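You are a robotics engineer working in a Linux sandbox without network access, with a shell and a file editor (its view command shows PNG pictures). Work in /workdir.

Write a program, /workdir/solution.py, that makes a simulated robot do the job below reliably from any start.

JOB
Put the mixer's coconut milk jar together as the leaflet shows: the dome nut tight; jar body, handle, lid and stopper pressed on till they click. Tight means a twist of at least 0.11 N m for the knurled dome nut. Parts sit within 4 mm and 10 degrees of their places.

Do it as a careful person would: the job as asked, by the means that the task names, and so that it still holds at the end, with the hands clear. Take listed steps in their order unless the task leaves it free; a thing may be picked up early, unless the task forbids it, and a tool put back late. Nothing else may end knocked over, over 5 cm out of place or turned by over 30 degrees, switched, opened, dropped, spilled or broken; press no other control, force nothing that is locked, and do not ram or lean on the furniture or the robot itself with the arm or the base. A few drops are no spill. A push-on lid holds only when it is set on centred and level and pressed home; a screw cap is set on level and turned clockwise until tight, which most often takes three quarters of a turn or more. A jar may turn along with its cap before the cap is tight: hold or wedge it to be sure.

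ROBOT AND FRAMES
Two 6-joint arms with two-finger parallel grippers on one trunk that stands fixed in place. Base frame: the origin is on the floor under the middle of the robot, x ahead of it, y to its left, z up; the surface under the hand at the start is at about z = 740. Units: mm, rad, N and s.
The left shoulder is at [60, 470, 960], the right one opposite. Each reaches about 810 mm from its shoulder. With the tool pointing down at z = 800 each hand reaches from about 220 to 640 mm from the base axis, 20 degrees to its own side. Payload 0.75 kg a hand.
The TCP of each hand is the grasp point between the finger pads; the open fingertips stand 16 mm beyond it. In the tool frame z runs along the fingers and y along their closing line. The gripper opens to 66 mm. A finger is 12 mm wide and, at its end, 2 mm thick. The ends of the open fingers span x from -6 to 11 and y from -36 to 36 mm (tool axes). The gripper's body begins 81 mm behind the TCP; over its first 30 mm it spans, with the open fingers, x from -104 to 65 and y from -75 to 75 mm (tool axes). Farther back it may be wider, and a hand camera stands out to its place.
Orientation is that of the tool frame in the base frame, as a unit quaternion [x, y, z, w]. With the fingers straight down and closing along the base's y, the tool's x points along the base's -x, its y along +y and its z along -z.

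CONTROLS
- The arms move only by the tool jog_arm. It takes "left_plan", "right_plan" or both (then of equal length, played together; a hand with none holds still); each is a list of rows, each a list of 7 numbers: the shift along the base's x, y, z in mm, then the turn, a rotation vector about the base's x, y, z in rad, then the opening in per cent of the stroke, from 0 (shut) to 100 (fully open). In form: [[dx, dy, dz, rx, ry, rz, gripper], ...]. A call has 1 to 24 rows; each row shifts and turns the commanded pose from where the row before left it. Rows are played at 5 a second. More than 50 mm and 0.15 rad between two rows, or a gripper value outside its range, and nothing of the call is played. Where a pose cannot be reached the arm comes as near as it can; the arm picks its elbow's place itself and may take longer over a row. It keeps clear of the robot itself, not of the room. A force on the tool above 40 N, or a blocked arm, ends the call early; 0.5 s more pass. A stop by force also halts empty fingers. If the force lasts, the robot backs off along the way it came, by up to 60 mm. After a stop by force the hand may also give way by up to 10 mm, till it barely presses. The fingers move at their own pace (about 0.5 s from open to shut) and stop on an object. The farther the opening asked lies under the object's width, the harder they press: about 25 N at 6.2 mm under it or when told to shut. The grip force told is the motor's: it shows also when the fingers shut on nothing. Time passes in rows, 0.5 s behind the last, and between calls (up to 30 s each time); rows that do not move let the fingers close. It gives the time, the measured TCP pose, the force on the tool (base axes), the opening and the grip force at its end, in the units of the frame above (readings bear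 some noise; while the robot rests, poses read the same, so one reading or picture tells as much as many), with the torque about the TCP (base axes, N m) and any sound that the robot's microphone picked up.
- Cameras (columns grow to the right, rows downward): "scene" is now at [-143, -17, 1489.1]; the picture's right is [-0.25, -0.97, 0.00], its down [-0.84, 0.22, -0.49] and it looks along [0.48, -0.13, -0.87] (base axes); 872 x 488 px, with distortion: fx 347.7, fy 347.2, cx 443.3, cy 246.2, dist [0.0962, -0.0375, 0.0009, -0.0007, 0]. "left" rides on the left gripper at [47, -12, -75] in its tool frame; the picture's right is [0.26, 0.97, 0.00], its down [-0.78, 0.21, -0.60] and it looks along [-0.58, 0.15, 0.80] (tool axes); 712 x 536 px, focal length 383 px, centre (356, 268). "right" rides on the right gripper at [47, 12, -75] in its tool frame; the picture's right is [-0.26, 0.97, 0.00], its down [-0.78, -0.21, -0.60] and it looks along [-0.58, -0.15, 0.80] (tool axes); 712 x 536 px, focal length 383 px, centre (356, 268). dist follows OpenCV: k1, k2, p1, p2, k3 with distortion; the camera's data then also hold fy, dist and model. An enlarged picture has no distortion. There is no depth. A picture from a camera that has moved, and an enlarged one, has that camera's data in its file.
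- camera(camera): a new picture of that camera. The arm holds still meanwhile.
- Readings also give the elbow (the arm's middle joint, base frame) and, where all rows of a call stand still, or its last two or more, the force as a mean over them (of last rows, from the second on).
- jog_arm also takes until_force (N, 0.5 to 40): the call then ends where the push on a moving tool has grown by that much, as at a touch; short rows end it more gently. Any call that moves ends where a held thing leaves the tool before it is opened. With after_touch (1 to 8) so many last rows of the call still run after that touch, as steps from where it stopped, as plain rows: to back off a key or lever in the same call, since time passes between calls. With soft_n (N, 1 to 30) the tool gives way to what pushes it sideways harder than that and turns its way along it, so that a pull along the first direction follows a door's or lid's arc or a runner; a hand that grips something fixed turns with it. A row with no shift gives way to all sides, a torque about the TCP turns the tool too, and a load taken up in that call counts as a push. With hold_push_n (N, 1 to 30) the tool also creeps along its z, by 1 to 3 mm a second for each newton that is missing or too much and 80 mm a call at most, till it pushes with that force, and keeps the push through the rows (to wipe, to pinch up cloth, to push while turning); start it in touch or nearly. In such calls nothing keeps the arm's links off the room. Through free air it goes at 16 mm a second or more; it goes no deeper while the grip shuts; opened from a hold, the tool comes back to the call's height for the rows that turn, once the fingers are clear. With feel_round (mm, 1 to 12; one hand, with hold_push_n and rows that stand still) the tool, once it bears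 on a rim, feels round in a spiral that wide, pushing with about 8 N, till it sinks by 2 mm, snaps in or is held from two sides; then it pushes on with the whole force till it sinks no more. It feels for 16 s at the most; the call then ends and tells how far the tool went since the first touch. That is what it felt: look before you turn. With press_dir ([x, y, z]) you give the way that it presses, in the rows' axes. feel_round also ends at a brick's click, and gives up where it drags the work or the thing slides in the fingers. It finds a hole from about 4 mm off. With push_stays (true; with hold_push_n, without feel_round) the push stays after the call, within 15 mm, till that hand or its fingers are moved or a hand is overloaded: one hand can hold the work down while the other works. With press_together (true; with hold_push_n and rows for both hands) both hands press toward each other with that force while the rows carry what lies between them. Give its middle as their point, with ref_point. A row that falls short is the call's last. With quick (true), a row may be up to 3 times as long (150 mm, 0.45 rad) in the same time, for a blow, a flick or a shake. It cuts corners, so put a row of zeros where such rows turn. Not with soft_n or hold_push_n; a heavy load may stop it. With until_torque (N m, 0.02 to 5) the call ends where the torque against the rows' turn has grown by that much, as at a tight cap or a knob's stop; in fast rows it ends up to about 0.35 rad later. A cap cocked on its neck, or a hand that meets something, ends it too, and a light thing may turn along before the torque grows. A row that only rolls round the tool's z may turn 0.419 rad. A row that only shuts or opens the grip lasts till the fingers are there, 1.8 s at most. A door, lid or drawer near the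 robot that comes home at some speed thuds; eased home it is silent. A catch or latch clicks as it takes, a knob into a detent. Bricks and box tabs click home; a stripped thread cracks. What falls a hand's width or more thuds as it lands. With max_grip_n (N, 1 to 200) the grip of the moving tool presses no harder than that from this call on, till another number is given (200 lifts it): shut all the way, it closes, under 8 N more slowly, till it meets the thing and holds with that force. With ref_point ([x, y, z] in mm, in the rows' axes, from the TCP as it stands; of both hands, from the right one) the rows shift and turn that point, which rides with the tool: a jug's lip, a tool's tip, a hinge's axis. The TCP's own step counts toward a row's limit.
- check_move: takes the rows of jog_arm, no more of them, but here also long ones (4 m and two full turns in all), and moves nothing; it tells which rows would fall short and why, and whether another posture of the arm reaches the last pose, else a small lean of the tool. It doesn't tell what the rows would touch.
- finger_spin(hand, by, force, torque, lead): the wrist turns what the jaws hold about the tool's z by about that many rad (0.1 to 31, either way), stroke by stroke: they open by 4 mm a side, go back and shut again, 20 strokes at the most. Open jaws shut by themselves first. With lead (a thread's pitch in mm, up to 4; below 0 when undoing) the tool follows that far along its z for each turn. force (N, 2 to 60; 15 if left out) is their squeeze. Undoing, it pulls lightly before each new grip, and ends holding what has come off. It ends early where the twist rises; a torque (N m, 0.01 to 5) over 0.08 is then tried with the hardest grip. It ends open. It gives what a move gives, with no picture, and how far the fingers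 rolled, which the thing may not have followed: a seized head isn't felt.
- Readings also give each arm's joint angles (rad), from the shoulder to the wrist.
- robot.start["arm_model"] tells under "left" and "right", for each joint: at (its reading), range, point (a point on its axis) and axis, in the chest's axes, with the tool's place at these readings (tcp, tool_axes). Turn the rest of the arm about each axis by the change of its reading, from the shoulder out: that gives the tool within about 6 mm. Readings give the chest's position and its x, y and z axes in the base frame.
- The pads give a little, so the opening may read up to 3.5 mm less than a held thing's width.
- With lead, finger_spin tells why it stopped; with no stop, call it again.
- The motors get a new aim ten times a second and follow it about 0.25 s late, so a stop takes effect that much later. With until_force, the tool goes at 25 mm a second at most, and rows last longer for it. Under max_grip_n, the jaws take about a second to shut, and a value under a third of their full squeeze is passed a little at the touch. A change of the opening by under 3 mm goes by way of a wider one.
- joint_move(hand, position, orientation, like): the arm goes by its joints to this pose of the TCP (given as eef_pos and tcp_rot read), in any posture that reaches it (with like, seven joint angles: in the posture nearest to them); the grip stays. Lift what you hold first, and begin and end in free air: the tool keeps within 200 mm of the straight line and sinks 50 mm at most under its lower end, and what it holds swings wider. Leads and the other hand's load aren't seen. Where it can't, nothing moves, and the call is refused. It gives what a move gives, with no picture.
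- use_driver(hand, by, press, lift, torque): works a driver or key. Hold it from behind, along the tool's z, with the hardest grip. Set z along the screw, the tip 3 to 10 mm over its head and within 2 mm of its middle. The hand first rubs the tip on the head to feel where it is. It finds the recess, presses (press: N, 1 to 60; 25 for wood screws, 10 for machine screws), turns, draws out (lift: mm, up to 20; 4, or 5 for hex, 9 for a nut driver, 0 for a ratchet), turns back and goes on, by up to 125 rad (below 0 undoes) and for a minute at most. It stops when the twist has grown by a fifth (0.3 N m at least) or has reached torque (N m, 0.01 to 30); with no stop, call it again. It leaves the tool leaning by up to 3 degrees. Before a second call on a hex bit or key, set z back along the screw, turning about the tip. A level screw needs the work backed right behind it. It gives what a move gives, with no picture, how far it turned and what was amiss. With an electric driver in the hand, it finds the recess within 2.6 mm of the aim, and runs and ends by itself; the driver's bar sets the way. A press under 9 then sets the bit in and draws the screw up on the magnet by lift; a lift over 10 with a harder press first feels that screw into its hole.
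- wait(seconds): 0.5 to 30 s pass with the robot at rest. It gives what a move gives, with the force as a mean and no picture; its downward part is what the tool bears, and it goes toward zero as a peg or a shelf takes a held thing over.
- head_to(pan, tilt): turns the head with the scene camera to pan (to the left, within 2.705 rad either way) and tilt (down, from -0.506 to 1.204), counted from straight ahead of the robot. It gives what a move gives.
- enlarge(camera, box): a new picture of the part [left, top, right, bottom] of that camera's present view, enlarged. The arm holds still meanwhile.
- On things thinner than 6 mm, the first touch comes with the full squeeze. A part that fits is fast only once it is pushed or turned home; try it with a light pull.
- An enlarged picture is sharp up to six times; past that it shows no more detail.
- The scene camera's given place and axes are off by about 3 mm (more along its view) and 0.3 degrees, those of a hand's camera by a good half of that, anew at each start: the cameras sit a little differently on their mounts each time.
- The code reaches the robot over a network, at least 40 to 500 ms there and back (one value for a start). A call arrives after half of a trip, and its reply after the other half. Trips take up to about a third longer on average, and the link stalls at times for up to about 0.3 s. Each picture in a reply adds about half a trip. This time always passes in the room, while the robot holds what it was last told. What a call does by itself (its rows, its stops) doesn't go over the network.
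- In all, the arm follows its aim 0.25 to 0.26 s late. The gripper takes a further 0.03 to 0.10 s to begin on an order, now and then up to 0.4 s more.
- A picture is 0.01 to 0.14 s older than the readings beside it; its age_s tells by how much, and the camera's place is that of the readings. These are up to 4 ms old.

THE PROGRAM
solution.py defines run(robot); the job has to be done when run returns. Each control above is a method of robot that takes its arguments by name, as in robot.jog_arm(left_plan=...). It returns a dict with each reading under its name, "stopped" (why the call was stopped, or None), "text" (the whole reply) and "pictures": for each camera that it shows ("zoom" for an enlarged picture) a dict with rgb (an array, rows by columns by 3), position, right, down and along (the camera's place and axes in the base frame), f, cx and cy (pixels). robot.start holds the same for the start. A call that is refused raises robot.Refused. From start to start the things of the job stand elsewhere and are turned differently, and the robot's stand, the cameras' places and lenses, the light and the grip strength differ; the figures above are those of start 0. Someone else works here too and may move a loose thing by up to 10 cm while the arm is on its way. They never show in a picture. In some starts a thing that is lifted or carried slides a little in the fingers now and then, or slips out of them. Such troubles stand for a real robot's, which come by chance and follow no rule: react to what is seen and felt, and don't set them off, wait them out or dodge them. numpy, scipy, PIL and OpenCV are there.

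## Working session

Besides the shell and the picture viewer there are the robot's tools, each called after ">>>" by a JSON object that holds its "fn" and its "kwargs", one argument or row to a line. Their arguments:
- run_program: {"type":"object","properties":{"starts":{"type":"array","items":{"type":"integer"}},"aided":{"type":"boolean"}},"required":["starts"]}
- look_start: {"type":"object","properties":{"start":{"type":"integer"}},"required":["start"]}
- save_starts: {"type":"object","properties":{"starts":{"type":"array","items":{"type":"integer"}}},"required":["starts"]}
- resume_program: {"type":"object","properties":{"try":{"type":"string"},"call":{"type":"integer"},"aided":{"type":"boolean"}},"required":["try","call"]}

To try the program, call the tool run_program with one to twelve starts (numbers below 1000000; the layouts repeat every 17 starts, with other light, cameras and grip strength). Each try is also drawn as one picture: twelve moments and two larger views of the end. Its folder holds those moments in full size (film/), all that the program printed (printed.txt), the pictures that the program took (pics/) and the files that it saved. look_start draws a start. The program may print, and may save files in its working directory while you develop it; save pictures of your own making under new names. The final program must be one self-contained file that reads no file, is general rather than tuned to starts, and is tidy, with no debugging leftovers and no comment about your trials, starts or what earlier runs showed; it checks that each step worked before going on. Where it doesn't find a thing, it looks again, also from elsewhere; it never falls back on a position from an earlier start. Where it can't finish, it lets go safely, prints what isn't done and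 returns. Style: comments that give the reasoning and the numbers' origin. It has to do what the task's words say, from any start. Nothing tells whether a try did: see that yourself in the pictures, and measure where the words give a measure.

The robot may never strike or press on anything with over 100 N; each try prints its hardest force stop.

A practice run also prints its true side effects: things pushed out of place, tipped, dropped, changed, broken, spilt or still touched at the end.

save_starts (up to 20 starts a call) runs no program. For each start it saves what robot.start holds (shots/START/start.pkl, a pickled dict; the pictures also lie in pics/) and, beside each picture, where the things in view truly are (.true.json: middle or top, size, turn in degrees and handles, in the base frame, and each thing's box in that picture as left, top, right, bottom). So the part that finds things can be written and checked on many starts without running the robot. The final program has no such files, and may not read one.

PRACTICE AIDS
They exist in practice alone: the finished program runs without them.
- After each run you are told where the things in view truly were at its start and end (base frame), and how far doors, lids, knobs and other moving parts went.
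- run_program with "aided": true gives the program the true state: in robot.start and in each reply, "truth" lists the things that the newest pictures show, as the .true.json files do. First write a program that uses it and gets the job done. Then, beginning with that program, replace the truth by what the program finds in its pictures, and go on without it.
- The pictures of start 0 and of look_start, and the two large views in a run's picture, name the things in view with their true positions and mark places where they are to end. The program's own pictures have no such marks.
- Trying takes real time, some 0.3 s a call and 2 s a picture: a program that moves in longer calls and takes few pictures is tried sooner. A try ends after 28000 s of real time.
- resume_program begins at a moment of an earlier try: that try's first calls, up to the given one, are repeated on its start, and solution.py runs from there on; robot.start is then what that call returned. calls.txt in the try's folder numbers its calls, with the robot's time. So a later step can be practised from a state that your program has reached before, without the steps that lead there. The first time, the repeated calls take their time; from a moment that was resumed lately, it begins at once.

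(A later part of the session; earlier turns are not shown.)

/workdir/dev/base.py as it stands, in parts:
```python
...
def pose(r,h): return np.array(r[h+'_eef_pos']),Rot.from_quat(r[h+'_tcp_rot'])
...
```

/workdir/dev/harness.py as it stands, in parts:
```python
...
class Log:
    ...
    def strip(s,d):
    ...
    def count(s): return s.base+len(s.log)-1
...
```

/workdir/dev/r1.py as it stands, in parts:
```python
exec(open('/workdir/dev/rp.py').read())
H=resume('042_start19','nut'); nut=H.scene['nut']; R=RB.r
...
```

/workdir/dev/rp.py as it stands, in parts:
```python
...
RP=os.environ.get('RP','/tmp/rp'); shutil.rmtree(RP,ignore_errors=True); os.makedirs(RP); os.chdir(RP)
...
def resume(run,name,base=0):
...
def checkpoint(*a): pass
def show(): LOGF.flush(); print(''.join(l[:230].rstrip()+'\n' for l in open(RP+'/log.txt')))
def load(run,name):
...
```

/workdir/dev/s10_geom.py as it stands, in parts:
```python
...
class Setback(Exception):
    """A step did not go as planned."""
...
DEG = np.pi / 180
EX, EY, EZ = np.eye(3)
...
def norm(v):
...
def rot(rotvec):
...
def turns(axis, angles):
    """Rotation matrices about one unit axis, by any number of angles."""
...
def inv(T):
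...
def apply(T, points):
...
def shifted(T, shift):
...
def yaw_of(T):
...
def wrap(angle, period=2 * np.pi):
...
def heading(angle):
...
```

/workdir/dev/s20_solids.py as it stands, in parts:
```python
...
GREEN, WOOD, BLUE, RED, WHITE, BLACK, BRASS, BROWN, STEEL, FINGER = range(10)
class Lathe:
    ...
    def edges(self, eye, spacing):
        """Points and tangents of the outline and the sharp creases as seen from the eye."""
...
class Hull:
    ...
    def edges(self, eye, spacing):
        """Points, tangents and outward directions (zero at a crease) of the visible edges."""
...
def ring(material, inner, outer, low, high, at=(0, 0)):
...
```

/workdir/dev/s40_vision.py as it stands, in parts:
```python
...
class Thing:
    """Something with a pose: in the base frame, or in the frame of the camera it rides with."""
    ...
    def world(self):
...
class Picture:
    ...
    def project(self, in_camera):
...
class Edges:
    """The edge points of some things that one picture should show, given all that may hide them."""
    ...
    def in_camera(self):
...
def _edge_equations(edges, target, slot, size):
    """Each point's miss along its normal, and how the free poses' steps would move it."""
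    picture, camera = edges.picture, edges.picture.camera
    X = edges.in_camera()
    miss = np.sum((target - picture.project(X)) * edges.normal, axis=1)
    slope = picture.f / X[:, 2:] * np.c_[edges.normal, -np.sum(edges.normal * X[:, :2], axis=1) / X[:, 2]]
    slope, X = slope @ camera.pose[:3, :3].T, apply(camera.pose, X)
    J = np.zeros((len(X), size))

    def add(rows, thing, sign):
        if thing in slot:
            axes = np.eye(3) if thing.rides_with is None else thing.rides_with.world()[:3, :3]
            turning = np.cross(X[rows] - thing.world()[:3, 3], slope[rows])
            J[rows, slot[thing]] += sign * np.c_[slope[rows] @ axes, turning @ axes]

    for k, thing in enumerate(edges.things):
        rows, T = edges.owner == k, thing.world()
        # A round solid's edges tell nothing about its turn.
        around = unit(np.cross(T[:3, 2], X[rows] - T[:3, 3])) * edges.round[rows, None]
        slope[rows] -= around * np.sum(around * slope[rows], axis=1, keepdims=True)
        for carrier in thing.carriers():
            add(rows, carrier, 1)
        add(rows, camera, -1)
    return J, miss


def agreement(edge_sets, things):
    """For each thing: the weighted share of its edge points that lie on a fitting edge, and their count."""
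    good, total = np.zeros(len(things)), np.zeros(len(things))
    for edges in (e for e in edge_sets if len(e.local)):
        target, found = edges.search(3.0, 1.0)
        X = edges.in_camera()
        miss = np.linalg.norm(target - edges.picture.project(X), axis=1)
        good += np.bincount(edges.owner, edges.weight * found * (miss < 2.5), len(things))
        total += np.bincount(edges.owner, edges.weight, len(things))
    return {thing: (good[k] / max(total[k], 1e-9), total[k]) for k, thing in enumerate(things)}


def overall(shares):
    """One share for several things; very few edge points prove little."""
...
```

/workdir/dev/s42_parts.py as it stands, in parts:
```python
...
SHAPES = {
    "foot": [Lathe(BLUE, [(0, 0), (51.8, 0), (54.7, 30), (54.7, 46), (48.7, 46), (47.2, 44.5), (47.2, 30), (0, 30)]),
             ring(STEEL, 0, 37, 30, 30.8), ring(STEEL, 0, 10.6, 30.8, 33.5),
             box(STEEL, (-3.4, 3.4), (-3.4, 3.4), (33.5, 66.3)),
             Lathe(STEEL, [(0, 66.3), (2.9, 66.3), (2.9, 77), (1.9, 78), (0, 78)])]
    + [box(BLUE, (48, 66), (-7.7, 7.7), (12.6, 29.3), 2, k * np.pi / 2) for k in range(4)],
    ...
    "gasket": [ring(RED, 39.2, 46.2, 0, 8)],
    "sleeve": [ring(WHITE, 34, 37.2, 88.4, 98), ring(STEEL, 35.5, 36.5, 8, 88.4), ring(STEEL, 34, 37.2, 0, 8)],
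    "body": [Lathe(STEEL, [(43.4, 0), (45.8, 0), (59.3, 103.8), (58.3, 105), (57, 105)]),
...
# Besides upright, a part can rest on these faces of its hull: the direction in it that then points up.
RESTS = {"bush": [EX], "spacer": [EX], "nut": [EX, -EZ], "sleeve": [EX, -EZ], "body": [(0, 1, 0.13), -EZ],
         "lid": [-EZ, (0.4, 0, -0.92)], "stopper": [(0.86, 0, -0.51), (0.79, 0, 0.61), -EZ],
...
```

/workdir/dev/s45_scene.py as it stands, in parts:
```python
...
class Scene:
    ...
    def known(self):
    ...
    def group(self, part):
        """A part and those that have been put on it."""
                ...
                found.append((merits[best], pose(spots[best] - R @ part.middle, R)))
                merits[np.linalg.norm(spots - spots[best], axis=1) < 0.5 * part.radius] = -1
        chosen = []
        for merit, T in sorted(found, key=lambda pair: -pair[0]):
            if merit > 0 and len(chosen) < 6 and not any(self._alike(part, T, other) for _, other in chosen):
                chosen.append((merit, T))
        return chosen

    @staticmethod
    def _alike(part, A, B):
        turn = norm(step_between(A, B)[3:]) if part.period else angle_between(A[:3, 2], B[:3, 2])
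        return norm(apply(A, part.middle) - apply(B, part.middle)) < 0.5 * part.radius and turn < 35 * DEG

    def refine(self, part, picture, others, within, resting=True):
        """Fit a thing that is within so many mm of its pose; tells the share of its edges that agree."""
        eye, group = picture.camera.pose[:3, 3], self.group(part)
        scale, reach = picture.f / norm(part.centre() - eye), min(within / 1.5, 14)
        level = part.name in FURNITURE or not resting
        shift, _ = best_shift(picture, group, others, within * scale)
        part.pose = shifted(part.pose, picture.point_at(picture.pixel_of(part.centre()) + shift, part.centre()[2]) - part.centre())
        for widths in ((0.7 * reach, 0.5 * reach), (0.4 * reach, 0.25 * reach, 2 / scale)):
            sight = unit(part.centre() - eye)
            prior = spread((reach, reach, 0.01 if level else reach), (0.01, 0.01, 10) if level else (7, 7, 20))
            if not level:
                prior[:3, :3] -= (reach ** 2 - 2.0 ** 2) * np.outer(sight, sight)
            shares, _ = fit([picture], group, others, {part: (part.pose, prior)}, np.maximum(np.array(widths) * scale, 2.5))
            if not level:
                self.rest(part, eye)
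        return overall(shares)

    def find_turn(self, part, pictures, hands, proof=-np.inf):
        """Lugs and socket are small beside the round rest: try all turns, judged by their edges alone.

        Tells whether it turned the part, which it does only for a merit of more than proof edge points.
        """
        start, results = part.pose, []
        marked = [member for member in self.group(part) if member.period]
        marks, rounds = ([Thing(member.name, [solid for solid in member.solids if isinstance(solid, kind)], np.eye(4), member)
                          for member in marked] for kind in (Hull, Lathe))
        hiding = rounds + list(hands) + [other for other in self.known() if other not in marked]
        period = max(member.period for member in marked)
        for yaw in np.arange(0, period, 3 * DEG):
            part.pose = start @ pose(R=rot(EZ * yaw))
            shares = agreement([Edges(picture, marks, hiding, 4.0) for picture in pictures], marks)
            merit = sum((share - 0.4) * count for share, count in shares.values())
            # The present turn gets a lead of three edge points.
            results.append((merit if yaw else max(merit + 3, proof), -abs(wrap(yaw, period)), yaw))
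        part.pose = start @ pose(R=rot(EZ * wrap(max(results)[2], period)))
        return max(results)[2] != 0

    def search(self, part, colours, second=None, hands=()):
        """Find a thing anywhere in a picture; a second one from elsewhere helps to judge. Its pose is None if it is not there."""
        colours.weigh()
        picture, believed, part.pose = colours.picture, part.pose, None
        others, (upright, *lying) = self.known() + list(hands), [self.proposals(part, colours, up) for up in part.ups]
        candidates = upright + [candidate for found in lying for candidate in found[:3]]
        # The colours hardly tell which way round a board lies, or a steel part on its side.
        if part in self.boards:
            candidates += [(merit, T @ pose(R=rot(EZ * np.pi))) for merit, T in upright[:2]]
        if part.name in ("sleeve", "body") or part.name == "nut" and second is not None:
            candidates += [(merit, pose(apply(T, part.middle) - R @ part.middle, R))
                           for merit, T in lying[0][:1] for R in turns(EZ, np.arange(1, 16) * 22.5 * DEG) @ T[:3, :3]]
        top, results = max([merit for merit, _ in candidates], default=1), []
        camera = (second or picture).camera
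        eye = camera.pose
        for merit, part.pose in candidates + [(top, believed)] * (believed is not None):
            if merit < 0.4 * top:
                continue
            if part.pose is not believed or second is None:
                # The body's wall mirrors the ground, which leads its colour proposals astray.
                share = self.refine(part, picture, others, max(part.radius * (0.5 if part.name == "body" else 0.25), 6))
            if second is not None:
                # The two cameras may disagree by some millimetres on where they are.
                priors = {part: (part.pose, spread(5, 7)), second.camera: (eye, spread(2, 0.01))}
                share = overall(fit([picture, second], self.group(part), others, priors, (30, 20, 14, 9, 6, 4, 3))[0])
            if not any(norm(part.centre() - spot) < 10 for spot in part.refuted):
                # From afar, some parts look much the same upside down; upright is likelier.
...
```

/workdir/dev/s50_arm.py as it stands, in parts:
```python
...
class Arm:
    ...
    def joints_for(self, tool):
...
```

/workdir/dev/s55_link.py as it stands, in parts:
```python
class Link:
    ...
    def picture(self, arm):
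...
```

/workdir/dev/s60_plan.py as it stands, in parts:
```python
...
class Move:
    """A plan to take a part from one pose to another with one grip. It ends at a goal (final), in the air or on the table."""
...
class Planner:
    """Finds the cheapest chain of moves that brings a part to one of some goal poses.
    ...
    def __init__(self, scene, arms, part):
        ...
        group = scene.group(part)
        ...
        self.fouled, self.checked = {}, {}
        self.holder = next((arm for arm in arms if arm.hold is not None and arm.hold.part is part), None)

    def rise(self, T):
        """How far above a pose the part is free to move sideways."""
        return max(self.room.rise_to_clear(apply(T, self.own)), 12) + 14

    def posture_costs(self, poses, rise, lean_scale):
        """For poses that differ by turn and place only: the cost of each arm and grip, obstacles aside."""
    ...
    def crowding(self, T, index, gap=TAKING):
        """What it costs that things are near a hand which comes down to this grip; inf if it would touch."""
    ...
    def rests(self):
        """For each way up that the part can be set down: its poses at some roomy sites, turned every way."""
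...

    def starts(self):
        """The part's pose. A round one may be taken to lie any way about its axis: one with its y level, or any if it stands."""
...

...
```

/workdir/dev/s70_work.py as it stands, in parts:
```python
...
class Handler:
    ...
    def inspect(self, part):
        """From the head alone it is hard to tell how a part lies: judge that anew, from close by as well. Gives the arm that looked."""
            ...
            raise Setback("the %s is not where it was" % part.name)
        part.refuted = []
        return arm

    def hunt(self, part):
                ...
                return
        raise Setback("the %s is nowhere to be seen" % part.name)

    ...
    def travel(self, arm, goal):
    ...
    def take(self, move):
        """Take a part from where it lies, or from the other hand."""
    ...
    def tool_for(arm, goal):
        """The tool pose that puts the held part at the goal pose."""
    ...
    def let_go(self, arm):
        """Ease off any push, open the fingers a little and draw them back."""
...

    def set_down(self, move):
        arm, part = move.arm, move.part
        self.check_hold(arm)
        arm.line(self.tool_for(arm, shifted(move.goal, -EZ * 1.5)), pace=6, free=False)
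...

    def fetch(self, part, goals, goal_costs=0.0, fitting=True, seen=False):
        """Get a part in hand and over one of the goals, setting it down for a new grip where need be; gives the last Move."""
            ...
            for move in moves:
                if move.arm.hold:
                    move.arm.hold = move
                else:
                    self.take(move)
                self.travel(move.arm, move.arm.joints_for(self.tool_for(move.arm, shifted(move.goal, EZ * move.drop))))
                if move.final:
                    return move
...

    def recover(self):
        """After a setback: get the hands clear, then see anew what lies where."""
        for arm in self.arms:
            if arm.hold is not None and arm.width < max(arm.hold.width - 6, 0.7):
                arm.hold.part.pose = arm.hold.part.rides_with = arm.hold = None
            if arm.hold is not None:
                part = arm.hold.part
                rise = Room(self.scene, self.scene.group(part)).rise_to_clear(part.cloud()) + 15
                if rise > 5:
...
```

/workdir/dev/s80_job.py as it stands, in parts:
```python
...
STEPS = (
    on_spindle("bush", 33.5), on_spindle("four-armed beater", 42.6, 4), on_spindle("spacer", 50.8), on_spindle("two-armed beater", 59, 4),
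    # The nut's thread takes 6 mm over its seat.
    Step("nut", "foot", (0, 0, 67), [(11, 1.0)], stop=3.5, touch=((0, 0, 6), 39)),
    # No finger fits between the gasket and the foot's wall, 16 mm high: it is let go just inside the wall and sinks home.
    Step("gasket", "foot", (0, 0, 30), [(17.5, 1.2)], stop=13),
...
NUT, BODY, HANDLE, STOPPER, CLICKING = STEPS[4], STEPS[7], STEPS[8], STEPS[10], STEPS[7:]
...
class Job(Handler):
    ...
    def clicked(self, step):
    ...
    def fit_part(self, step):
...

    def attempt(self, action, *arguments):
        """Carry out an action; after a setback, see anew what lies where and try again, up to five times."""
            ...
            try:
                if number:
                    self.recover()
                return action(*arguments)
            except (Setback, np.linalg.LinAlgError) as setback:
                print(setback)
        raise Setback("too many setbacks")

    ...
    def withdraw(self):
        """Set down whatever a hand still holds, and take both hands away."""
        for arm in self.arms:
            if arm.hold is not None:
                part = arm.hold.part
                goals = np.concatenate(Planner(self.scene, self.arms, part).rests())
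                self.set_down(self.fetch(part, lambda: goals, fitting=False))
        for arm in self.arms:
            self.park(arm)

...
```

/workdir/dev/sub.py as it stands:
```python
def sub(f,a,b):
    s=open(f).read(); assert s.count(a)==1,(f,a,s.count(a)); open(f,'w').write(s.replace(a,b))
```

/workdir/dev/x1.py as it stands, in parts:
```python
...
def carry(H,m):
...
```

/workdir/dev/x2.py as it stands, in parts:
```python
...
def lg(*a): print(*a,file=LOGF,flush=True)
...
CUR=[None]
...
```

View /tmp/m.png

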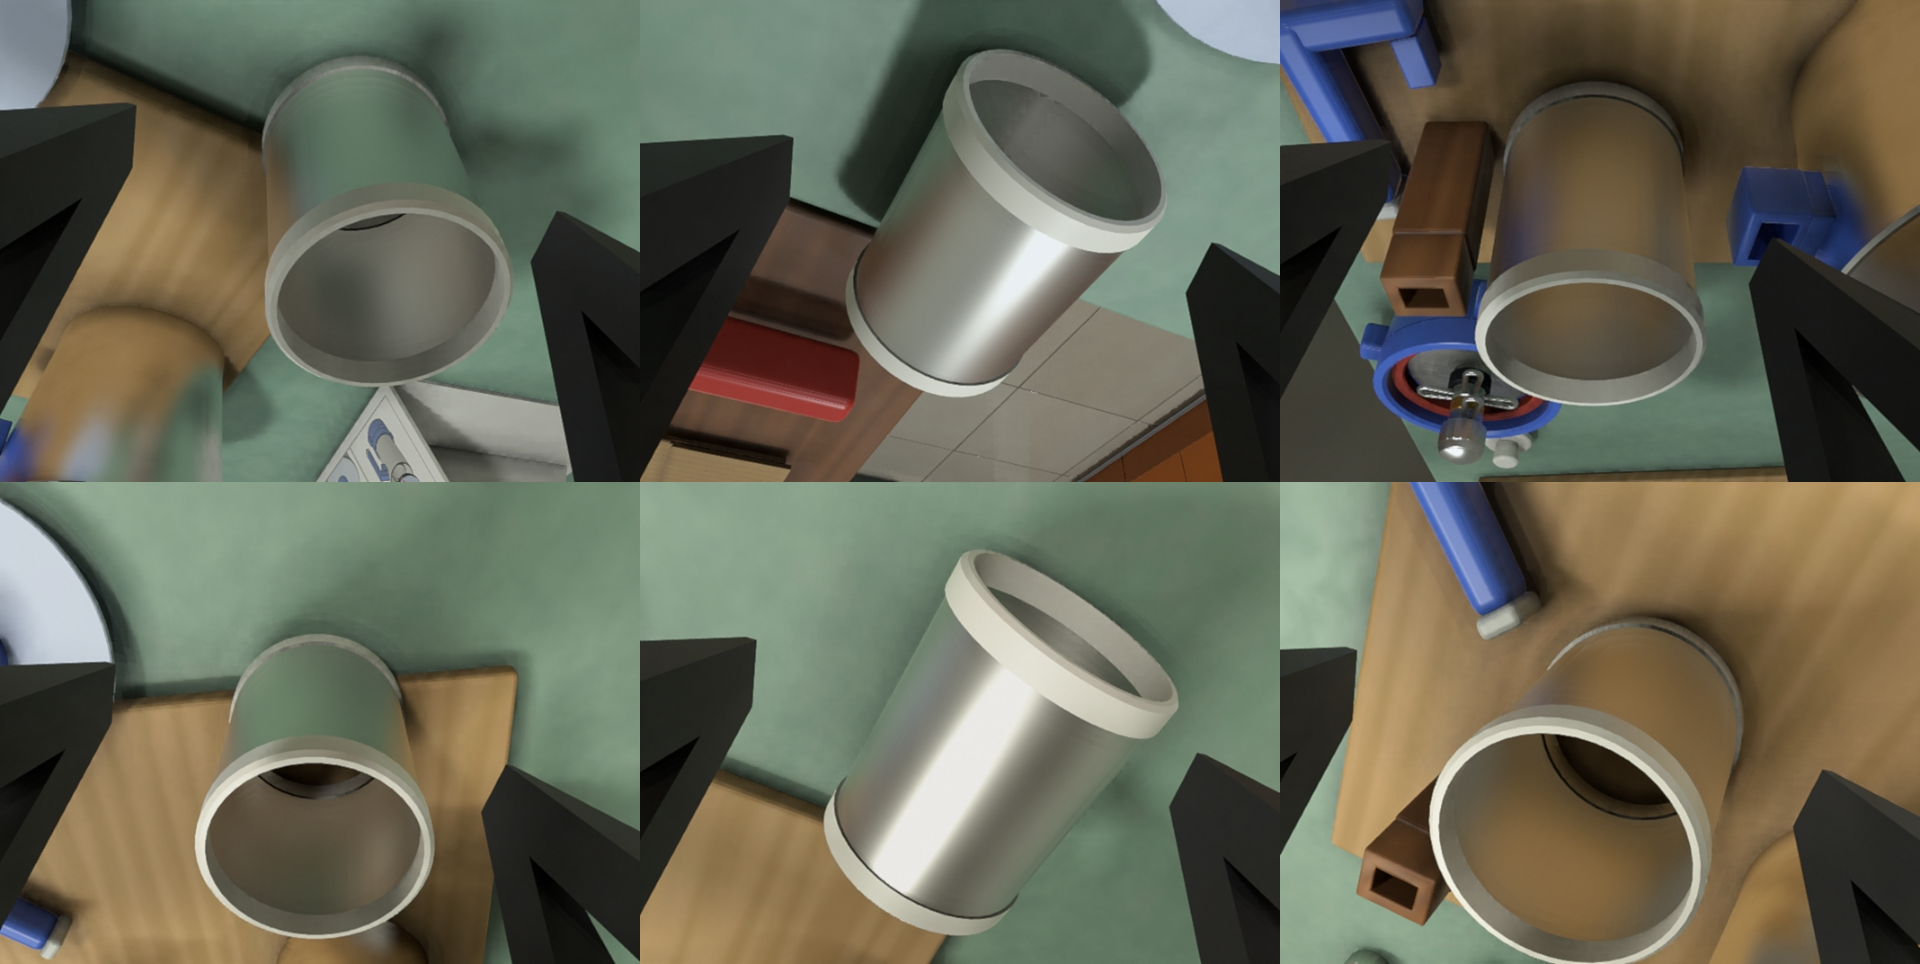

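```bash
cd /workdir/dev
cat > /tmp/e.py <<'E'
from sub import sub
sub('s42_parts.py','"sleeve": [EX, -EZ]','"sleeve": [EX]')
sub('s45_scene.py','''            candidates += [(merit, pose(apply(T, part.middle) - R @ part.middle, R))
                           for merit, T in lying[0][:1] for R in turns(EZ, np.arange(1, 16) * 22.5 * DEG) @ T[:3, :3]]
''','''            candidates += self.turned(part, lying[0][:1], turns(EZ, np.arange(1, 8 if part.name == "sleeve" else 16) * 22.5 * DEG))
        # With its foot half on a board, a tall thing leans by up to 15 degrees.
        if part.name in ("sleeve", "body"):
            candidates += self.turned(part, upright[:1], [rot(heading(way * DEG) * 12 * DEG) for way in range(0, 360, 72)])
''')
sub('s45_scene.py','''    def refine(self''','''    @staticmethod
    def turned(part, candidates, Rs):
        """The candidates, each turned about the part's middle in all these ways."""
        return [(merit, pose(apply(T, part.middle)) @ pose(R=R @ T[:3, :3]) @ pose(-part.middle)) for merit, T in candidates for R in Rs]

    def refine(self''')
E
PYTHONPATH=. python3 /tmp/e.py
cat > /tmp/t5.py <<'E'
import sys
exec(open('/workdir/dev/rp.py').read())
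v=sys.argv[1]; M={'W':WHITE,'S':STEEL}
SHAPES['sleeve'][:]=[ring(M[v[0]], 34, 37.2, 88.4, 98), ring(STEEL, 35.5, 36.5, 9.6, 88.4), ring(M[v[1]], 34, 37.2, 0, 9.6)]
for run_ in sys.argv[2:]:
    H=resume('049_start'+run_,'slee'); st=STEPS[6]; H.scene['sleeve'].solids=SHAPES['sleeve']
    try:
        if run_ in('47','61'): CUR[0]=st; H.inspect(H.scene['sleeve'])
        else: H.fit_part(st)
    except Exception as e: lg(repr(e))
LOGF.flush()
import re
for l in open(RP+'/log.txt'):
    if l.startswith('====='): print()
    if 'INSPECT' in l: print('\n',re.sub(' +',' ',l.strip()))
    elif re.match(' *L[0-9]',l):
        m=re.search(r'sleeve (\S+)/',l); print(m.group(1) if m else '-',end=' ')
    elif re.search('SETB|RECON|Ended|MISF',l): print(l.strip()[:40],end=' ')
E
cd /tmp; export OMP_NUM_THREADS=1; time (RP=/tmp/rp1 python3 t5.py WW 47 61 62 59 49 58 > o1.txt 2>&1 &  RP=/tmp/rp2 python3 t5.py SS 47 61 62 59 49 58 > o2.txt 2>&1; wait); cat o1.txt; echo; echo ==========; cat o2.txt
```

```text
0.82 
 INSPECT L2 #305 7s sleeve [508. 299. 794.] y-179 t167 -> [508. 299. 795.] y-179 t167 ['0.78 t167', '0.14 t85', '0.14 t88', '0.13 t90'] TRUE sleeve [507, 303, 796] y-161.0 t13
0.60 
 INSPECT L4 #403 9s sleeve [600. 199. 795.] y180 t168 -> [600. 199. 795.] y180 t168 ['0.57 t168', '0.55 t12', '0.15 t89', '0.10 t94'] TRUE sleeve [601, 201, 795] y44.0 t12

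0.09 
 INSPECT L6 #428 5s sleeve [482. 330. 802.] y0 t3 -> NONE ['0.19 t100', '0.18 t96', '0.17 t85', '0.15 t85'] TRUE sleeve [490, 403, 789] y-63.0 t0
SETBACK #428 the sleeve is not where it  
0.84 
 INSPECT L8 #395 6s sleeve [599. 279. 801.] y-1 t13 -> [598. 279. 801.] y-1 t13 ['0.70 t13', '0.17 t93', '0.16 t87', '0.16 t92'] TRUE sleeve [590, 282, 796] y-92.0 t14
0.86 0.71 0.58 0.41 RECONSIDER sleeve 2.6mm 1.6d 0.64 0.62 0.62 0.62 0.62 0.63 0.62 0.64 0.62 0.09 SETBACK #461 the sleeve is not where it  
0.19 
 INSPECT L24 #379 10s sleeve [643. 304. 804.] y0 t3 -> [642. 305. 794.] y11 t10 ['0.65 t10', '0.49 t10', '0.40 t11', '0.32 t9'] TRUE sleeve [635, 301, 795] y-180.0 t10
0.70 0.69 0.47 0.53 0.50 0.66 
 INSPECT L31 #409 11s sleeve [ 363. -147. 789.] y152 t0 -> [ 363. -147. 789.] y152 t0 ['0.68 t1', '0.15 t101', '0.12 t85', '0.09 t89'] TRUE sleeve [356, -149, 789] y84.0 t0
0.81 0.77 0.61 0.11 SETBACK #423 the sleeve is not where it  
0.78 
 INSPECT L37 #520 11s sleeve [526. 287. 796.] y-1 t11 -> [526. 287. 796.] y-1 t11 ['0.68 t11', '0.15 t93', '0.15 t91', '0.15 t21'] TRUE sleeve [529, 289, 795] y100.0 t11
0.86 0.79 0.69 0.09 SETBACK #535 the sleeve is not where it  
==========
0.65 
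 INSPECT L2 #305 8s sleeve [508. 299. 792.] y-180 t170 -> [507. 301. 796.] y5 t13 ['0.72 t13', '0.72 t13', '0.72 t167', '0.37 t9'] TRUE sleeve [507, 303, 796] y-161.0 t13
0.52 
 INSPECT L4 #403 10s sleeve [600. 200. 795.] y180 t169 -> [599. 201. 795.] y-1 t12 ['0.47 t12', '0.47 t168', '0.15 t5', '0.12 t89'] TRUE sleeve [601, 201, 795] y44.0 t12

0.13 
 INSPECT L6 #428 8s sleeve [484. 330. 802.] y-0 t3 -> NONE ['0.23 t12', '0.22 t8', '0.17 t87', '0.17 t12'] TRUE sleeve [490, 403, 789] y-63.0 t0
SETBACK #428 the sleeve is not where it  
0.78 
 INSPECT L8 #395 8s sleeve [599. 279. 801.] y-1 t13 -> [598. 279. 801.] y-1 t13 ['0.63 t13', '0.62 t13', '0.61 t13', '0.41 t10'] TRUE sleeve [590, 282, 796] y-92.0 t14
0.81 0.67 0.60 0.44 RECONSIDER sleeve 0.5mm 2.5d 0.65 0.64 0.65 0.63 0.60 0.63 0.60 0.63 0.61 0.08 RECONSIDER sleeve 20.2mm 12.3d Ended("464: enlarge {'camera': 'left', ' 
0.14 
 INSPECT L24 #379 13s sleeve [642. 303. 802.] y0 t1 -> [636. 307. 794.] y-9 t11 ['0.39 t11', '0.32 t10', '0.29 t9', '0.22 t6'] TRUE sleeve [635, 301, 795] y-180.0 t10
0.56 0.58 0.42 0.05 SETBACK #394 the sleeve is not where it  
0.69 
 INSPECT L30 #520 10s sleeve [526. 287. 797.] y-1 t10 -> [526. 287. 795.] y-1 t11 ['0.59 t11', '0.60 t11', '0.18 t20', '0.14 t94'] TRUE sleeve [529, 289, 795] y100.0 t11
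0.90 0.82 0.76 0.13 SETBACK #535 the sleeve is not where it  
real	3m10.074s
user	5m24.614s
sys	0m26.731s
```

```bash
cd /workdir/dev
cat > /tmp/e.py <<'E'
from sub import sub
sub('s42_parts.py','''ring(STEEL, 35.5, 36.5, 8, 88.4), ring(STEEL, 34, 37.2, 0, 8)]''','''ring(STEEL, 35.5, 36.5, 9.6, 88.4), ring(WHITE, 34, 37.2, 0, 9.6)]''')
sub('s45_scene.py','''        candidates = upright + [candidate for found in lying for candidate in found[:3]]
''','''        candidates = upright + [candidate for found in lying for candidate in found[:3]]
        top = max([merit for merit, _ in candidates], default=1)
        candidates = upright[:1] + [(merit, T) for merit, T in candidates[len(upright[:1]):] if merit > 0.4 * top]
''')
sub('s45_scene.py','''        top, results = max([merit for merit, _ in candidates], default=1), []
        camera = (second or picture).camera
        eye = camera.pose
        for merit, part.pose in candidates + [(top, believed)] * (believed is not None):
            if merit < 0.4 * top:
                continue
''','''        camera, results = (second or picture).camera, []
        eye = camera.pose
        for merit, part.pose in candidates + [(top, believed)] * (believed is not None):
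''')
E
PYTHONPATH=. python3 /tmp/e.py; sed -n '/    def search/,/    def settle/p' s45_scene.py
cat > /tmp/t5.py <<'E'
import sys
exec(open('/workdir/dev/rp.py').read())
for run_ in sys.argv[2:]:
    H=resume('049_start'+run_,sys.argv[1]); st=[s for s in STEPS if s.name[:4]==sys.argv[1]][0]; P=H.scene[st.name]
    o=H.scene.search
    def s(part,*a,**k): part.pose=None; return o(part,*a,**k)
    H.scene.search=s
    try: CUR[0]=st; H.inspect(P)
    except Exception as e: lg(repr(e))
LOGF.flush()
import re
for l in open(RP+'/log.txt'):
    if re.search('INSP|SETB|Setb|Ended|MISF',l): print(re.sub(' +',' ',l.strip()))
E
cd /tmp; export OMP_NUM_THREADS=1; time (RP=/tmp/rp1 python3 t5.py slee 47 61 59 49 58 57 60 > o1.txt 2>&1 &  RP=/tmp/rp2 python3 t5.py body  61 62 59 49 58 57 60 > o2.txt 2>&1; wait); cat o1.txt; echo; echo ==========; cat o2.txt
```

```text
    def search(self, part, colours, second=None, hands=()):
        """Find a thing anywhere in a picture; a second one from elsewhere helps to judge. Its pose is None if it is not there."""
        colours.weigh()
        picture, believed, part.pose = colours.picture, part.pose, None
        others, (upright, *lying) = self.known() + list(hands), [self.proposals(part, colours, up) for up in part.ups]
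        candidates = upright + [candidate for found in lying for candidate in found[:3]]
        top = max([merit for merit, _ in candidates], default=1)
        candidates = upright[:1] + [(merit, T) for merit, T in candidates[len(upright[:1]):] if merit > 0.4 * top]
        # The colours hardly tell which way round a board lies, or a steel part on its side.
        if part in self.boards:
            candidates += [(merit, T @ pose(R=rot(EZ * np.pi))) for merit, T in upright[:2]]
        if part.name in ("sleeve", "body") or part.name == "nut" and second is not None:
            candidates += self.turned(part, lying[0][:1], turns(EZ, np.arange(1, 8 if part.name == "sleeve" else 16) * 22.5 * DEG))
        # With its foot half on a board, a tall thing leans by up to 15 degrees.
        if part.name in ("sleeve", "body"):
            candidates += self.turned(part, upright[:1], [rot(heading(way * DEG) * 12 * DEG) for way in range(0, 360, 72)])
        camera, results = (second or picture).camera, []
        eye = camera.pose
        for merit, part.pose in candidates + [(top, believed)] * (believed is not None):
            if part.pose is not believed or second is None:
                # The body's wall mirrors the ground, which leads its colour proposals astray.
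                share = self.refine(part, picture, others, max(part.radius * (0.5 if part.name == "body" else 0.25), 6))
            if second is not None:
                # The two cameras may disagree by some millimetres on where they are.
                priors = {part: (part.pose, spread(5, 7)), second.camera: (eye, spread(2, 0.01))}
                share = overall(fit([picture, second], self.group(part), others, priors, (30, 20, 14, 9, 6, 4, 3))[0])
            if not any(norm(part.centre() - spot) < 10 for spot in part.refuted):
                # From afar, some parts look much the same upside down; upright is likelier.
                hunch = 0.3 * merit / top + 0.15 * (part.pose[2, 2] > 0.8)
                results.append((share + hunch * (1 if second is None else 0.1), share, part.pose, camera.pose))
            camera.pose = eye
        _, share, T, eye = max(results, key=lambda result: result[0], default=(0, 0, None, None))
        part.pose = None
        if share > part.least_share:
            part.pose, camera.pose = T, eye
            self.settle(part, picture.camera.pose[:3, 3])
            if part.name in ("foot", "body"):
                self.find_turn(part, [picture] + [second] * (second is not None), hands)
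        return results

    def settle(self, part, eye):
INSPECT L2 #305 11s sleeve NONE -> [508. 299. 795.] y-7 t13 ['0.79 t13', '0.37 t12', '0.35 t8', '0.24 t9'] TRUE sleeve [507, 303, 796] y-161.0 t13
INSPECT L4 #403 12s sleeve NONE -> [599. 201. 795.] y-1 t12 ['0.55 t12', '0.15 t89', '0.10 t94', '0.10 t97'] TRUE sleeve [601, 201, 795] y44.0 t12
INSPECT L6 #395 11s sleeve NONE -> [598. 279. 801.] y-6 t13 ['0.70 t13', '0.70 t13', '0.70 t13', '0.43 t13'] TRUE sleeve [590, 282, 796] y-92.0 t14
INSPECT L8 #379 12s sleeve NONE -> [642. 305. 794.] y11 t10 ['0.65 t10', '0.40 t11', '0.32 t9', '0.26 t8'] TRUE sleeve [635, 301, 795] y-180.0 t10
INSPECT L10 #520 11s sleeve NONE -> NONE ['0.15 t93', '0.15 t91', '0.15 t21', '0.13 t98'] TRUE sleeve [529, 289, 795] y100.0 t11
Setback('the sleeve is not where it was')
INSPECT L12 #377 9s sleeve NONE -> [534. 169. 799.] y-3 t15 ['0.42 t15', '0.22 t12', '0.15 t92', '0.15 t96'] TRUE sleeve [529, 167, 796] y-14.0 t13
INSPECT L14 #443 12s sleeve NONE -> [527. 272. 802.] y2 t2 ['0.70 t2', '0.70 t2', '0.69 t2', '0.69 t2'] TRUE sleeve [522, 272, 801] y-27.0 t0

==========
INSPECT L2 #523 28s body NONE -> [555. 2. 805.] y175 t0 ['0.50 t1', '0.29 t82', '0.21 t4', '0.20 t7'] TRUE r body [556, 2, 804] y176.0 t0
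INSPECT L4 #501 24s body NONE -> [568. 173. 804.] y-172 t0 ['0.73 t0', '0.73 t0', '0.73 t0', '0.73 t0'] TRUE r body [569, 179, 804] y-172.0 t0
INSPECT L6 #466 24s body NONE -> [569. 146. 806.] y-14 t1 ['0.66 t1', '0.66 t1', '0.59 t1', '0.25 t4'] TRUE r body [563, 150, 804] y-16.0 t0
INSPECT L8 #468 25s body NONE -> [642. 121. 803.] y-14 t0 ['0.54 t0', '0.45 t1', '0.17 t5', '0.17 t86'] TRUE r body [625, 134, 804] y76.0 t0
INSPECT L10 #609 29s body NONE -> [461. 38. 805.] y-111 t0 ['0.80 t1', '0.78 t1', '0.78 t1', '0.73 t1'] TRUE r body [463, 40, 804] y-111.0 t0
INSPECT L12 #465 34s body NONE -> [499. -28. 803.] y-78 t0 ['0.64 t0', '0.63 t0', '0.59 t0', '0.27 t9'] TRUE r body [492, -29, 804] y-77.0 t0
INSPECT L14 #502 26s body NONE -> [481. 85. 805.] y2 t0 ['0.68 t1', '0.67 t1', '0.66 t1', '0.64 t1'] TRUE r body [475, 86, 804] y3.0 t0
real	3m32.266s
user	4m40.491s
sys	0m30.995s
```

```bash
rm -f /tmp/m.png; python3 /workdir/mont.py /tmp/m.png 1 1 /tmp/rp2/look008.jpg /tmp/rp1/look010.jpg /workdir/runs/049_start49/look110.jpg
```

```text
(no output)
```

View /tmp/m.png

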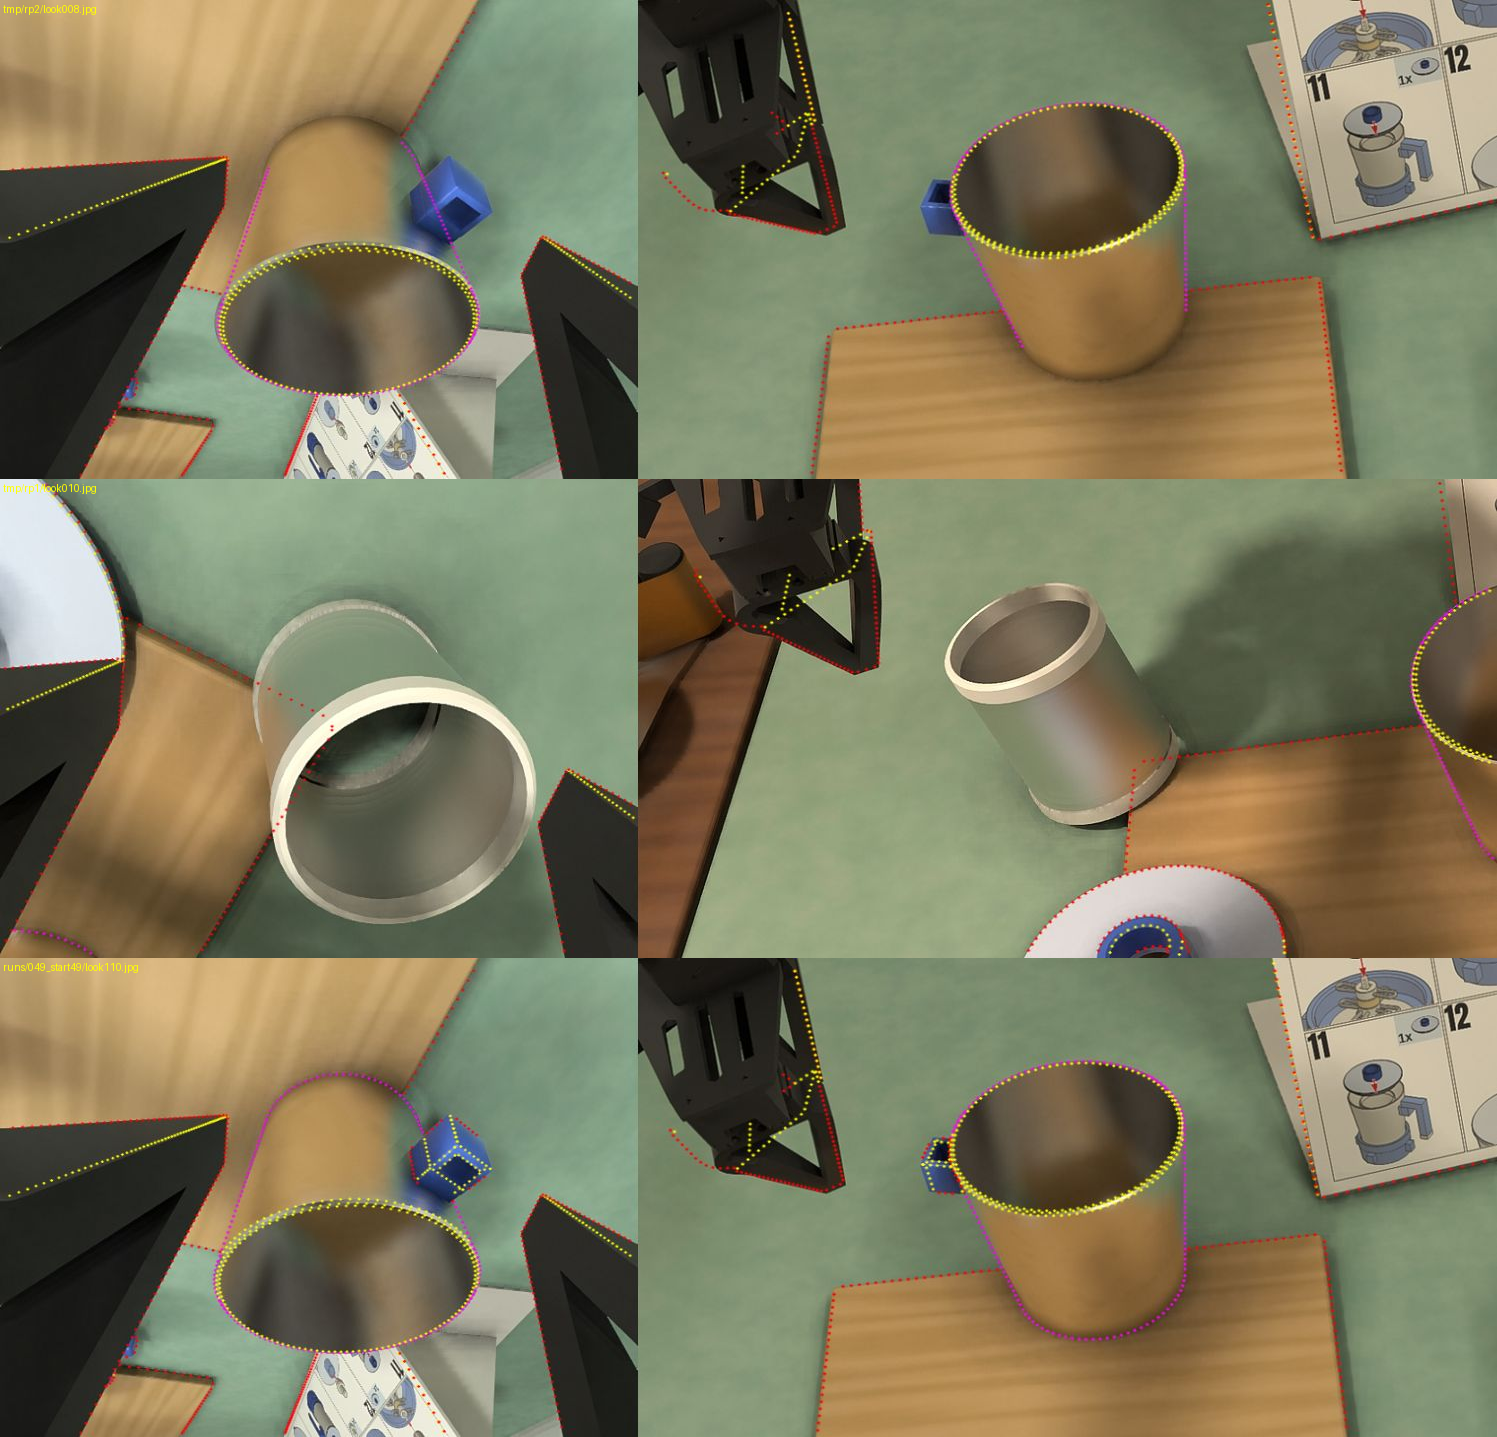

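```bash
cd /workdir/dev
cat > /tmp/e.py <<'E'
from sub import sub
sub('s40_vision.py','''def agreement(edge_sets, things):
    """For each thing: the weighted share of its edge points that lie on a fitting edge, and their count."""
''','''def agreement(edge_sets, things, slack=0.0):
    """For each thing: the weighted share of its edge points within 2.5 pixels, or slack mm, of a fitting edge, and their count."""
''')
sub('s40_vision.py','''        target, found = edges.search(3.0, 1.0)
        X = edges.in_camera()
        miss = np.linalg.norm(target - edges.picture.project(X), axis=1)
        good += np.bincount(edges.owner, edges.weight * found * (miss < 2.5), len(things))
''','''        X = edges.in_camera()
        within = max(2.5, slack * edges.picture.f / np.median(X[:, 2]))
        target, found = edges.search(within + 0.5, 1.0)
        miss = np.linalg.norm(target - edges.picture.project(X), axis=1)
        good += np.bincount(edges.owner, edges.weight * found * (miss < within), len(things))
''')
sub('s45_scene.py','''for picture in pictures], marks)''','''for picture in pictures], marks, 2.0)''')
sub('s45_scene.py','''        if part.name in ("sleeve", "body"):
            candidates += self.turned(part, upright[:1], [rot(heading(way * DEG) * 12 * DEG) for way in range(0, 360, 72)])
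''','''        if part.name in ("sleeve", "body"):
            standing = upright[:1] + ([] if believed is None else [(top, pose(believed[:3, 3], rot(EZ * yaw_of(believed))))])
            candidates += self.turned(part, standing, [rot(heading(way * DEG) * 12 * DEG) for way in range(0, 360, 72)])
''')
sub('s70_work.py','''        raise Setback("the %s is nowhere to be seen" % part.name)''','''        part.refuted = []
        raise Setback("the %s is nowhere to be seen" % part.name)''')
E
PYTHONPATH=. python3 /tmp/e.py
cat > /tmp/t6.py <<'E'
import sys
exec(open('/workdir/dev/rp.py').read())
def ft(self, part, pictures, hands, proof=0):
    start = part.pose
    marked = [member for member in self.group(part) if member.period]
    marks, rounds = ([Thing(member.name, [solid for solid in member.solids if isinstance(solid, kind)], np.eye(4), member) for member in marked] for kind in (Hull, Lathe))
    hiding = rounds + list(hands) + [other for other in self.known() if other not in marked]
    period = max(member.period for member in marked); R={0:[],2:[],3:[]}
    for yaw in np.arange(0, period, 3 * DEG):
        part.pose = start @ pose(R=rot(EZ * yaw)); E=[Edges(picture, marks, hiding, 4.0) for picture in pictures]
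        for sl in R:
            sh = agreement(E, marks, sl); s=overall(sh)
            R[sl].append((round(sum((s-0.4)*c for s,c in sh.values())),round(wrap(yaw_of(part.pose),period)/DEG),round(100*s)))
    part.pose=start
    for sl,r in R.items():
        b=max(r); far=max(x for x in r if abs(wrap((x[1]-b[1])*DEG,period))>15*DEG); lg('FT',sl,'best',b,'next',far)
    return False
Scene.find_turn=ft
for run_ in sys.argv[2:]:
    H=resume('049_start'+run_,'body'); st=BODY; P=H.scene[st.name]
    o=H.scene.search
    def s(part,*a,**k): part.pose=None; return o(part,*a,**k)
    H.scene.search=s
    try: CUR[0]=st; H.inspect(P)
    except Exception as e: lg(repr(e))
LOGF.flush()
import re
for l in open(RP+'/log.txt'):
    if re.search('FT|INSP|SETB|Setb|Ended|MISF',l): print(re.sub(' +',' ',l.strip())[:200])
E
cd /tmp; export OMP_NUM_THREADS=1; time (RP=/tmp/rp1 python3 t6.py slee 49 61 59 57 > o1.txt 2>&1 &  RP=/tmp/rp2 python3 t6.py body  62 58 60 > o2.txt 2>&1; wait); cat o1.txt o2.txt
```

```text
FT 0 best (0, 76, 39) next (0, -11, 0)
FT 2 best (39, 76, 79) next (0, -11, 0)
FT 3 best (42, 76, 81) next (0, -11, 0)
INSPECT L2 #468 26s body NONE -> [622. 126. 803.] y166 t0 ['0.54 t0', '0.45 t1', '0.17 t5', '0.17 t86'] TRUE r body [625, 134, 804] y76.0 t0
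FT 0 best (15, 175, 54) next (-5, 40, 1)
FT 2 best (44, 175, 82) next (-4, 91, 29)
FT 3 best (54, 175, 92) next (-1, 94, 35)
INSPECT L4 #523 24s body NONE -> [562. -9. 805.] y-107 t0 ['0.50 t1', '0.29 t82', '0.21 t4', '0.20 t7'] TRUE r body [556, 2, 804] y176.0 t0
FT 0 best (6, -14, 49) next (-2, -29, 31)
FT 2 best (24, -14, 81) next (1, -29, 41)
FT 3 best (24, -14, 82) next (5, -29, 51)
INSPECT L6 #466 22s body NONE -> [557. 139. 805.] y-104 t1 ['0.66 t1', '0.66 t1', '0.59 t1', '0.25 t4'] TRUE r body [563, 150, 804] y-16.0 t0
FT 0 best (44, -78, 81) next (-5, 36, 7)
FT 2 best (56, -78, 92) next (-4, 36, 12)
FT 3 best (58, -78, 94) next (-3, 105, 33)
INSPECT L8 #465 26s body NONE -> [502. -27. 803.] y-63 t0 ['0.64 t0', '0.63 t0', '0.59 t0', '0.27 t9'] TRUE r body [492, -29, 804] y-77.0 t0
FT 0 best (56, -172, 85) next (0, 17, 0)
FT 2 best (62, -172, 90) next (0, 20, 17)
FT 3 best (69, -172, 95) next (0, 20, 17)
INSPECT L2 #501 27s body NONE -> [568. 173. 804.] y-172 t0 ['0.73 t0', '0.73 t0', '0.73 t0', '0.73 t0'] TRUE r body [569, 179, 804] y-172.0 t0
FT 0 best (56, -111, 82) next (1, 0, 36)
FT 2 best (59, -111, 85) next (3, 0, 50)
FT 3 best (66, -111, 90) next (3, 3, 56)
INSPECT L4 #609 28s body NONE -> [461. 38. 805.] y-111 t0 ['0.80 t1', '0.78 t1', '0.78 t1', '0.73 t1'] TRUE r body [463, 40, 804] y-111.0 t0
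FT 0 best (23, 2, 79) next (-8, -13, 21)
FT 2 best (24, 2, 81) next (-6, -13, 25)
FT 3 best (30, 2, 91) next (-5, 17, 31)
INSPECT L6 #502 27s body NONE -> [479. 89. 805.] y29 t0 ['0.68 t1', '0.67 t1', '0.66 t1', '0.64 t1'] TRUE r body [475, 86, 804] y3.0 t0
real	1m50.644s
user	3m1.138s
sys	0m18.810s
```

```bash
cd /workdir/dev; head -30 s10_geom.py
cat > /tmp/e.py <<'E'
from sub import sub
sub('s60_plan.py','''        self.holder = next((arm for arm in arms if arm.hold is not None and arm.hold.part is part), None)
''','''        self.holder = next((arm for arm in arms if arm.hold is not None and arm.hold.part is part), None)
        if self.holder:
            # What counts now is how the part has come to sit in the fingers.
            self.grips, index = deepcopy(self.grips), self.holder.hold.index
            self.grips.poses[index], self.fouled[index] = inv(part.world()) @ self.holder.tool, False
''')
sub('s60_plan.py','''    def starts(self):''','''    def way_down(self):
        """The Move that sets the held part down at the rest that is easiest to reach."""
        k, index = self.arms.index(self.holder), self.holder.hold.index
        options = [option for family in self.rests() for option in zip(self.posture_costs(family, 30, 26 * DEG)[:, k, index], family)]
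        for cost, T in sorted(options, key=lambda option: option[0]):
            if np.isfinite(cost) and np.isfinite(self.crowding(T, index)):
                return Move(self.holder, self.part, index, None, T, 0, self.rise(T), True, False)
        raise Setback("there is no place to set the %s down" % self.part.name)

    def starts(self):''')
sub('s70_work.py','''    def set_down(self, move):
        arm, part = move.arm, move.part
''','''    def carry(self, move):
        move.arm.hold = move
        self.travel(move.arm, move.arm.joints_for(self.tool_for(move.arm, shifted(move.goal, EZ * move.drop))))

    def empty_hands(self):
        for arm in self.arms:
            if arm.hold is not None:
                self.carry(Planner(self.scene, self.arms, arm.hold.part).way_down())
                self.set_down(arm.hold)

    def set_down(self, move):
        arm, part = move.arm, move.part
''')
sub('s70_work.py','''                if move.arm.hold:
                    move.arm.hold = move
                else:
                    self.take(move)
                self.travel(move.arm, move.arm.joints_for(self.tool_for(move.arm, shifted(move.goal, EZ * move.drop))))
''','''                if move.arm.hold is None:
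                    self.take(move)
                self.carry(move)
''')
sub('s80_job.py','''        for arm in self.arms:
            if arm.hold is not None:
                part = arm.hold.part
                goals = np.concatenate(Planner(self.scene, self.arms, part).rests())
                self.set_down(self.fetch(part, lambda: goals, fitting=False))
        for arm in self.arms:
''','''        self.empty_hands()
        for arm in self.arms:
''')
sub('s80_job.py','''                if number:
                    self.recover()
                return''','''                if number:
                    self.recover()
                # A grip that has failed twice is given up for a fresh look and a new one.
                if number in (2, 4):
                    self.empty_hands()
                return''')
sub('s80_job.py','''    def attempt(self''','''    def recover(self):
        """A part that has clicked home is not to be lifted again."""
        for arm, step in ((arm, step) for arm in self.arms for step in self.brought):
            if arm.hold is not None and arm.hold.part.name == step.name and self.clicked(step):
                self.let_go(arm)
        super().recover()

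    def attempt(self''')
E
PYTHONPATH=. python3 /tmp/e.py; grep -n "SETBACK" ../runs/049_start50/log.txt; grep -B12 -A3 "SETBACK #318" ../runs/049_start50/log.txt | sed 's/TRUE//; s/  */ /g; s/\[ /[/g' | cut -c1-230
```

```text
import cv2
import numpy as np
from scipy.linalg import block_diag
from scipy.spatial import ConvexHull, cKDTree
from scipy.spatial.transform import Rotation


class Setback(Exception):
    """A step did not go as planned."""


# ---------------------------------------------------------------------------
# Poses are 4 x 4 matrices; lengths are in mm, angles in rad.
# ---------------------------------------------------------------------------
DEG = np.pi / 180
EX, EY, EZ = np.eye(3)
TABLE_Z = 740.0


def unit(v):
    v = np.asarray(v, float)
    return v / np.maximum(np.linalg.norm(v, axis=-1, keepdims=True), 1e-12)


def norm(v):
    return float(np.linalg.norm(v))


def rot(rotvec):
    return cv2.Rodrigues(np.asarray(rotvec, float).reshape(3, 1))[0]
57:SETBACK #175 the sleeve is not in its seat @ ['fit_part']
117:SETBACK #318 the left arm cannot reach that far @ ['fit_part', 'put_on', 'fetch', 'take', 'aim', 'line', 'joints_for']
157:SETBACK #435 the lid is not where it was @ ['fit_part', 'put_on', 'fetch', 'take', 'expect']
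 L69 #298 r 0.3mm 0.1d | foot 0.77/250 0.6mm 0.0d | body 0.67/288 0.4mm 0.2d off [-0.5 -0.3 2. ] rot [-0.1 -0.5 0.2] r foot [454, -115, 779] y-104.0 t0 | r body [451, -125, 832] y-104.0 t1
 #299 heard: snap [array([-8.1, -7. , 1.8])]
 L70 #306 r 0.9mm 0.1d | foot 0.66/268 0.3mm 0.3d | body 0.80/429 0.4mm 0.4d off [0.3 0.1 -0.3] rot [0. -0. -0.4] r foot [454, -115, 779] y-104.0 t0 | r body [451, -125, 831] y-104.0 t0
 MISFIT 0.4
 DONE r foot [454, -115, 779] y-104.0 t0 | r body [451, -125, 831] y-104.0 t0
===== handle #306 t468
[cp hand call 306]
 L71 #310 l 2.4mm 0.7d | handle 0.95/79 1.6mm 3.1d 
 INSPECT L72 #313 10s handle [325. 121. 762.] y-126 t91 -> [325. 121. 762.] y-127 t90 ['0.83 t90', '0.80 t90', '0.30 t60', '0.13 t89'] handle [324, 125, 763] y-127.0 t90
 PLAN handle 2.9s cost 16.7 (l 114 10>35 [354. 30.] AIR) (r 17 45>0 [440. -180.])
 L73 #316 l 1.1mm 0.2d | handle 0.88/266 0.5mm 3.6d 
 L74 #318 l 0.7mm 0.1d | handle 0.93/96 3.8mm 6.6d 
SETBACK #318 the left arm cannot reach that far @ ['fit_part', 'put_on', 'fetch', 'take', 'aim', 'line', 'joints_for']
RECOVER #318
SURVEY L75 #328 foot [455. -118. 779.] y76 t0; bush [371. -352. 763.] y-89 t0; four-a [375. -482. 763.] y-89 t0; spacer [436. -350. 763.] y-89 t0; two-ar [456. -480. 763.] y-88 t0; nut [344. -139. 750.] y0 t0; gasket [396. -272. 7
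===== handle #328 t502
```

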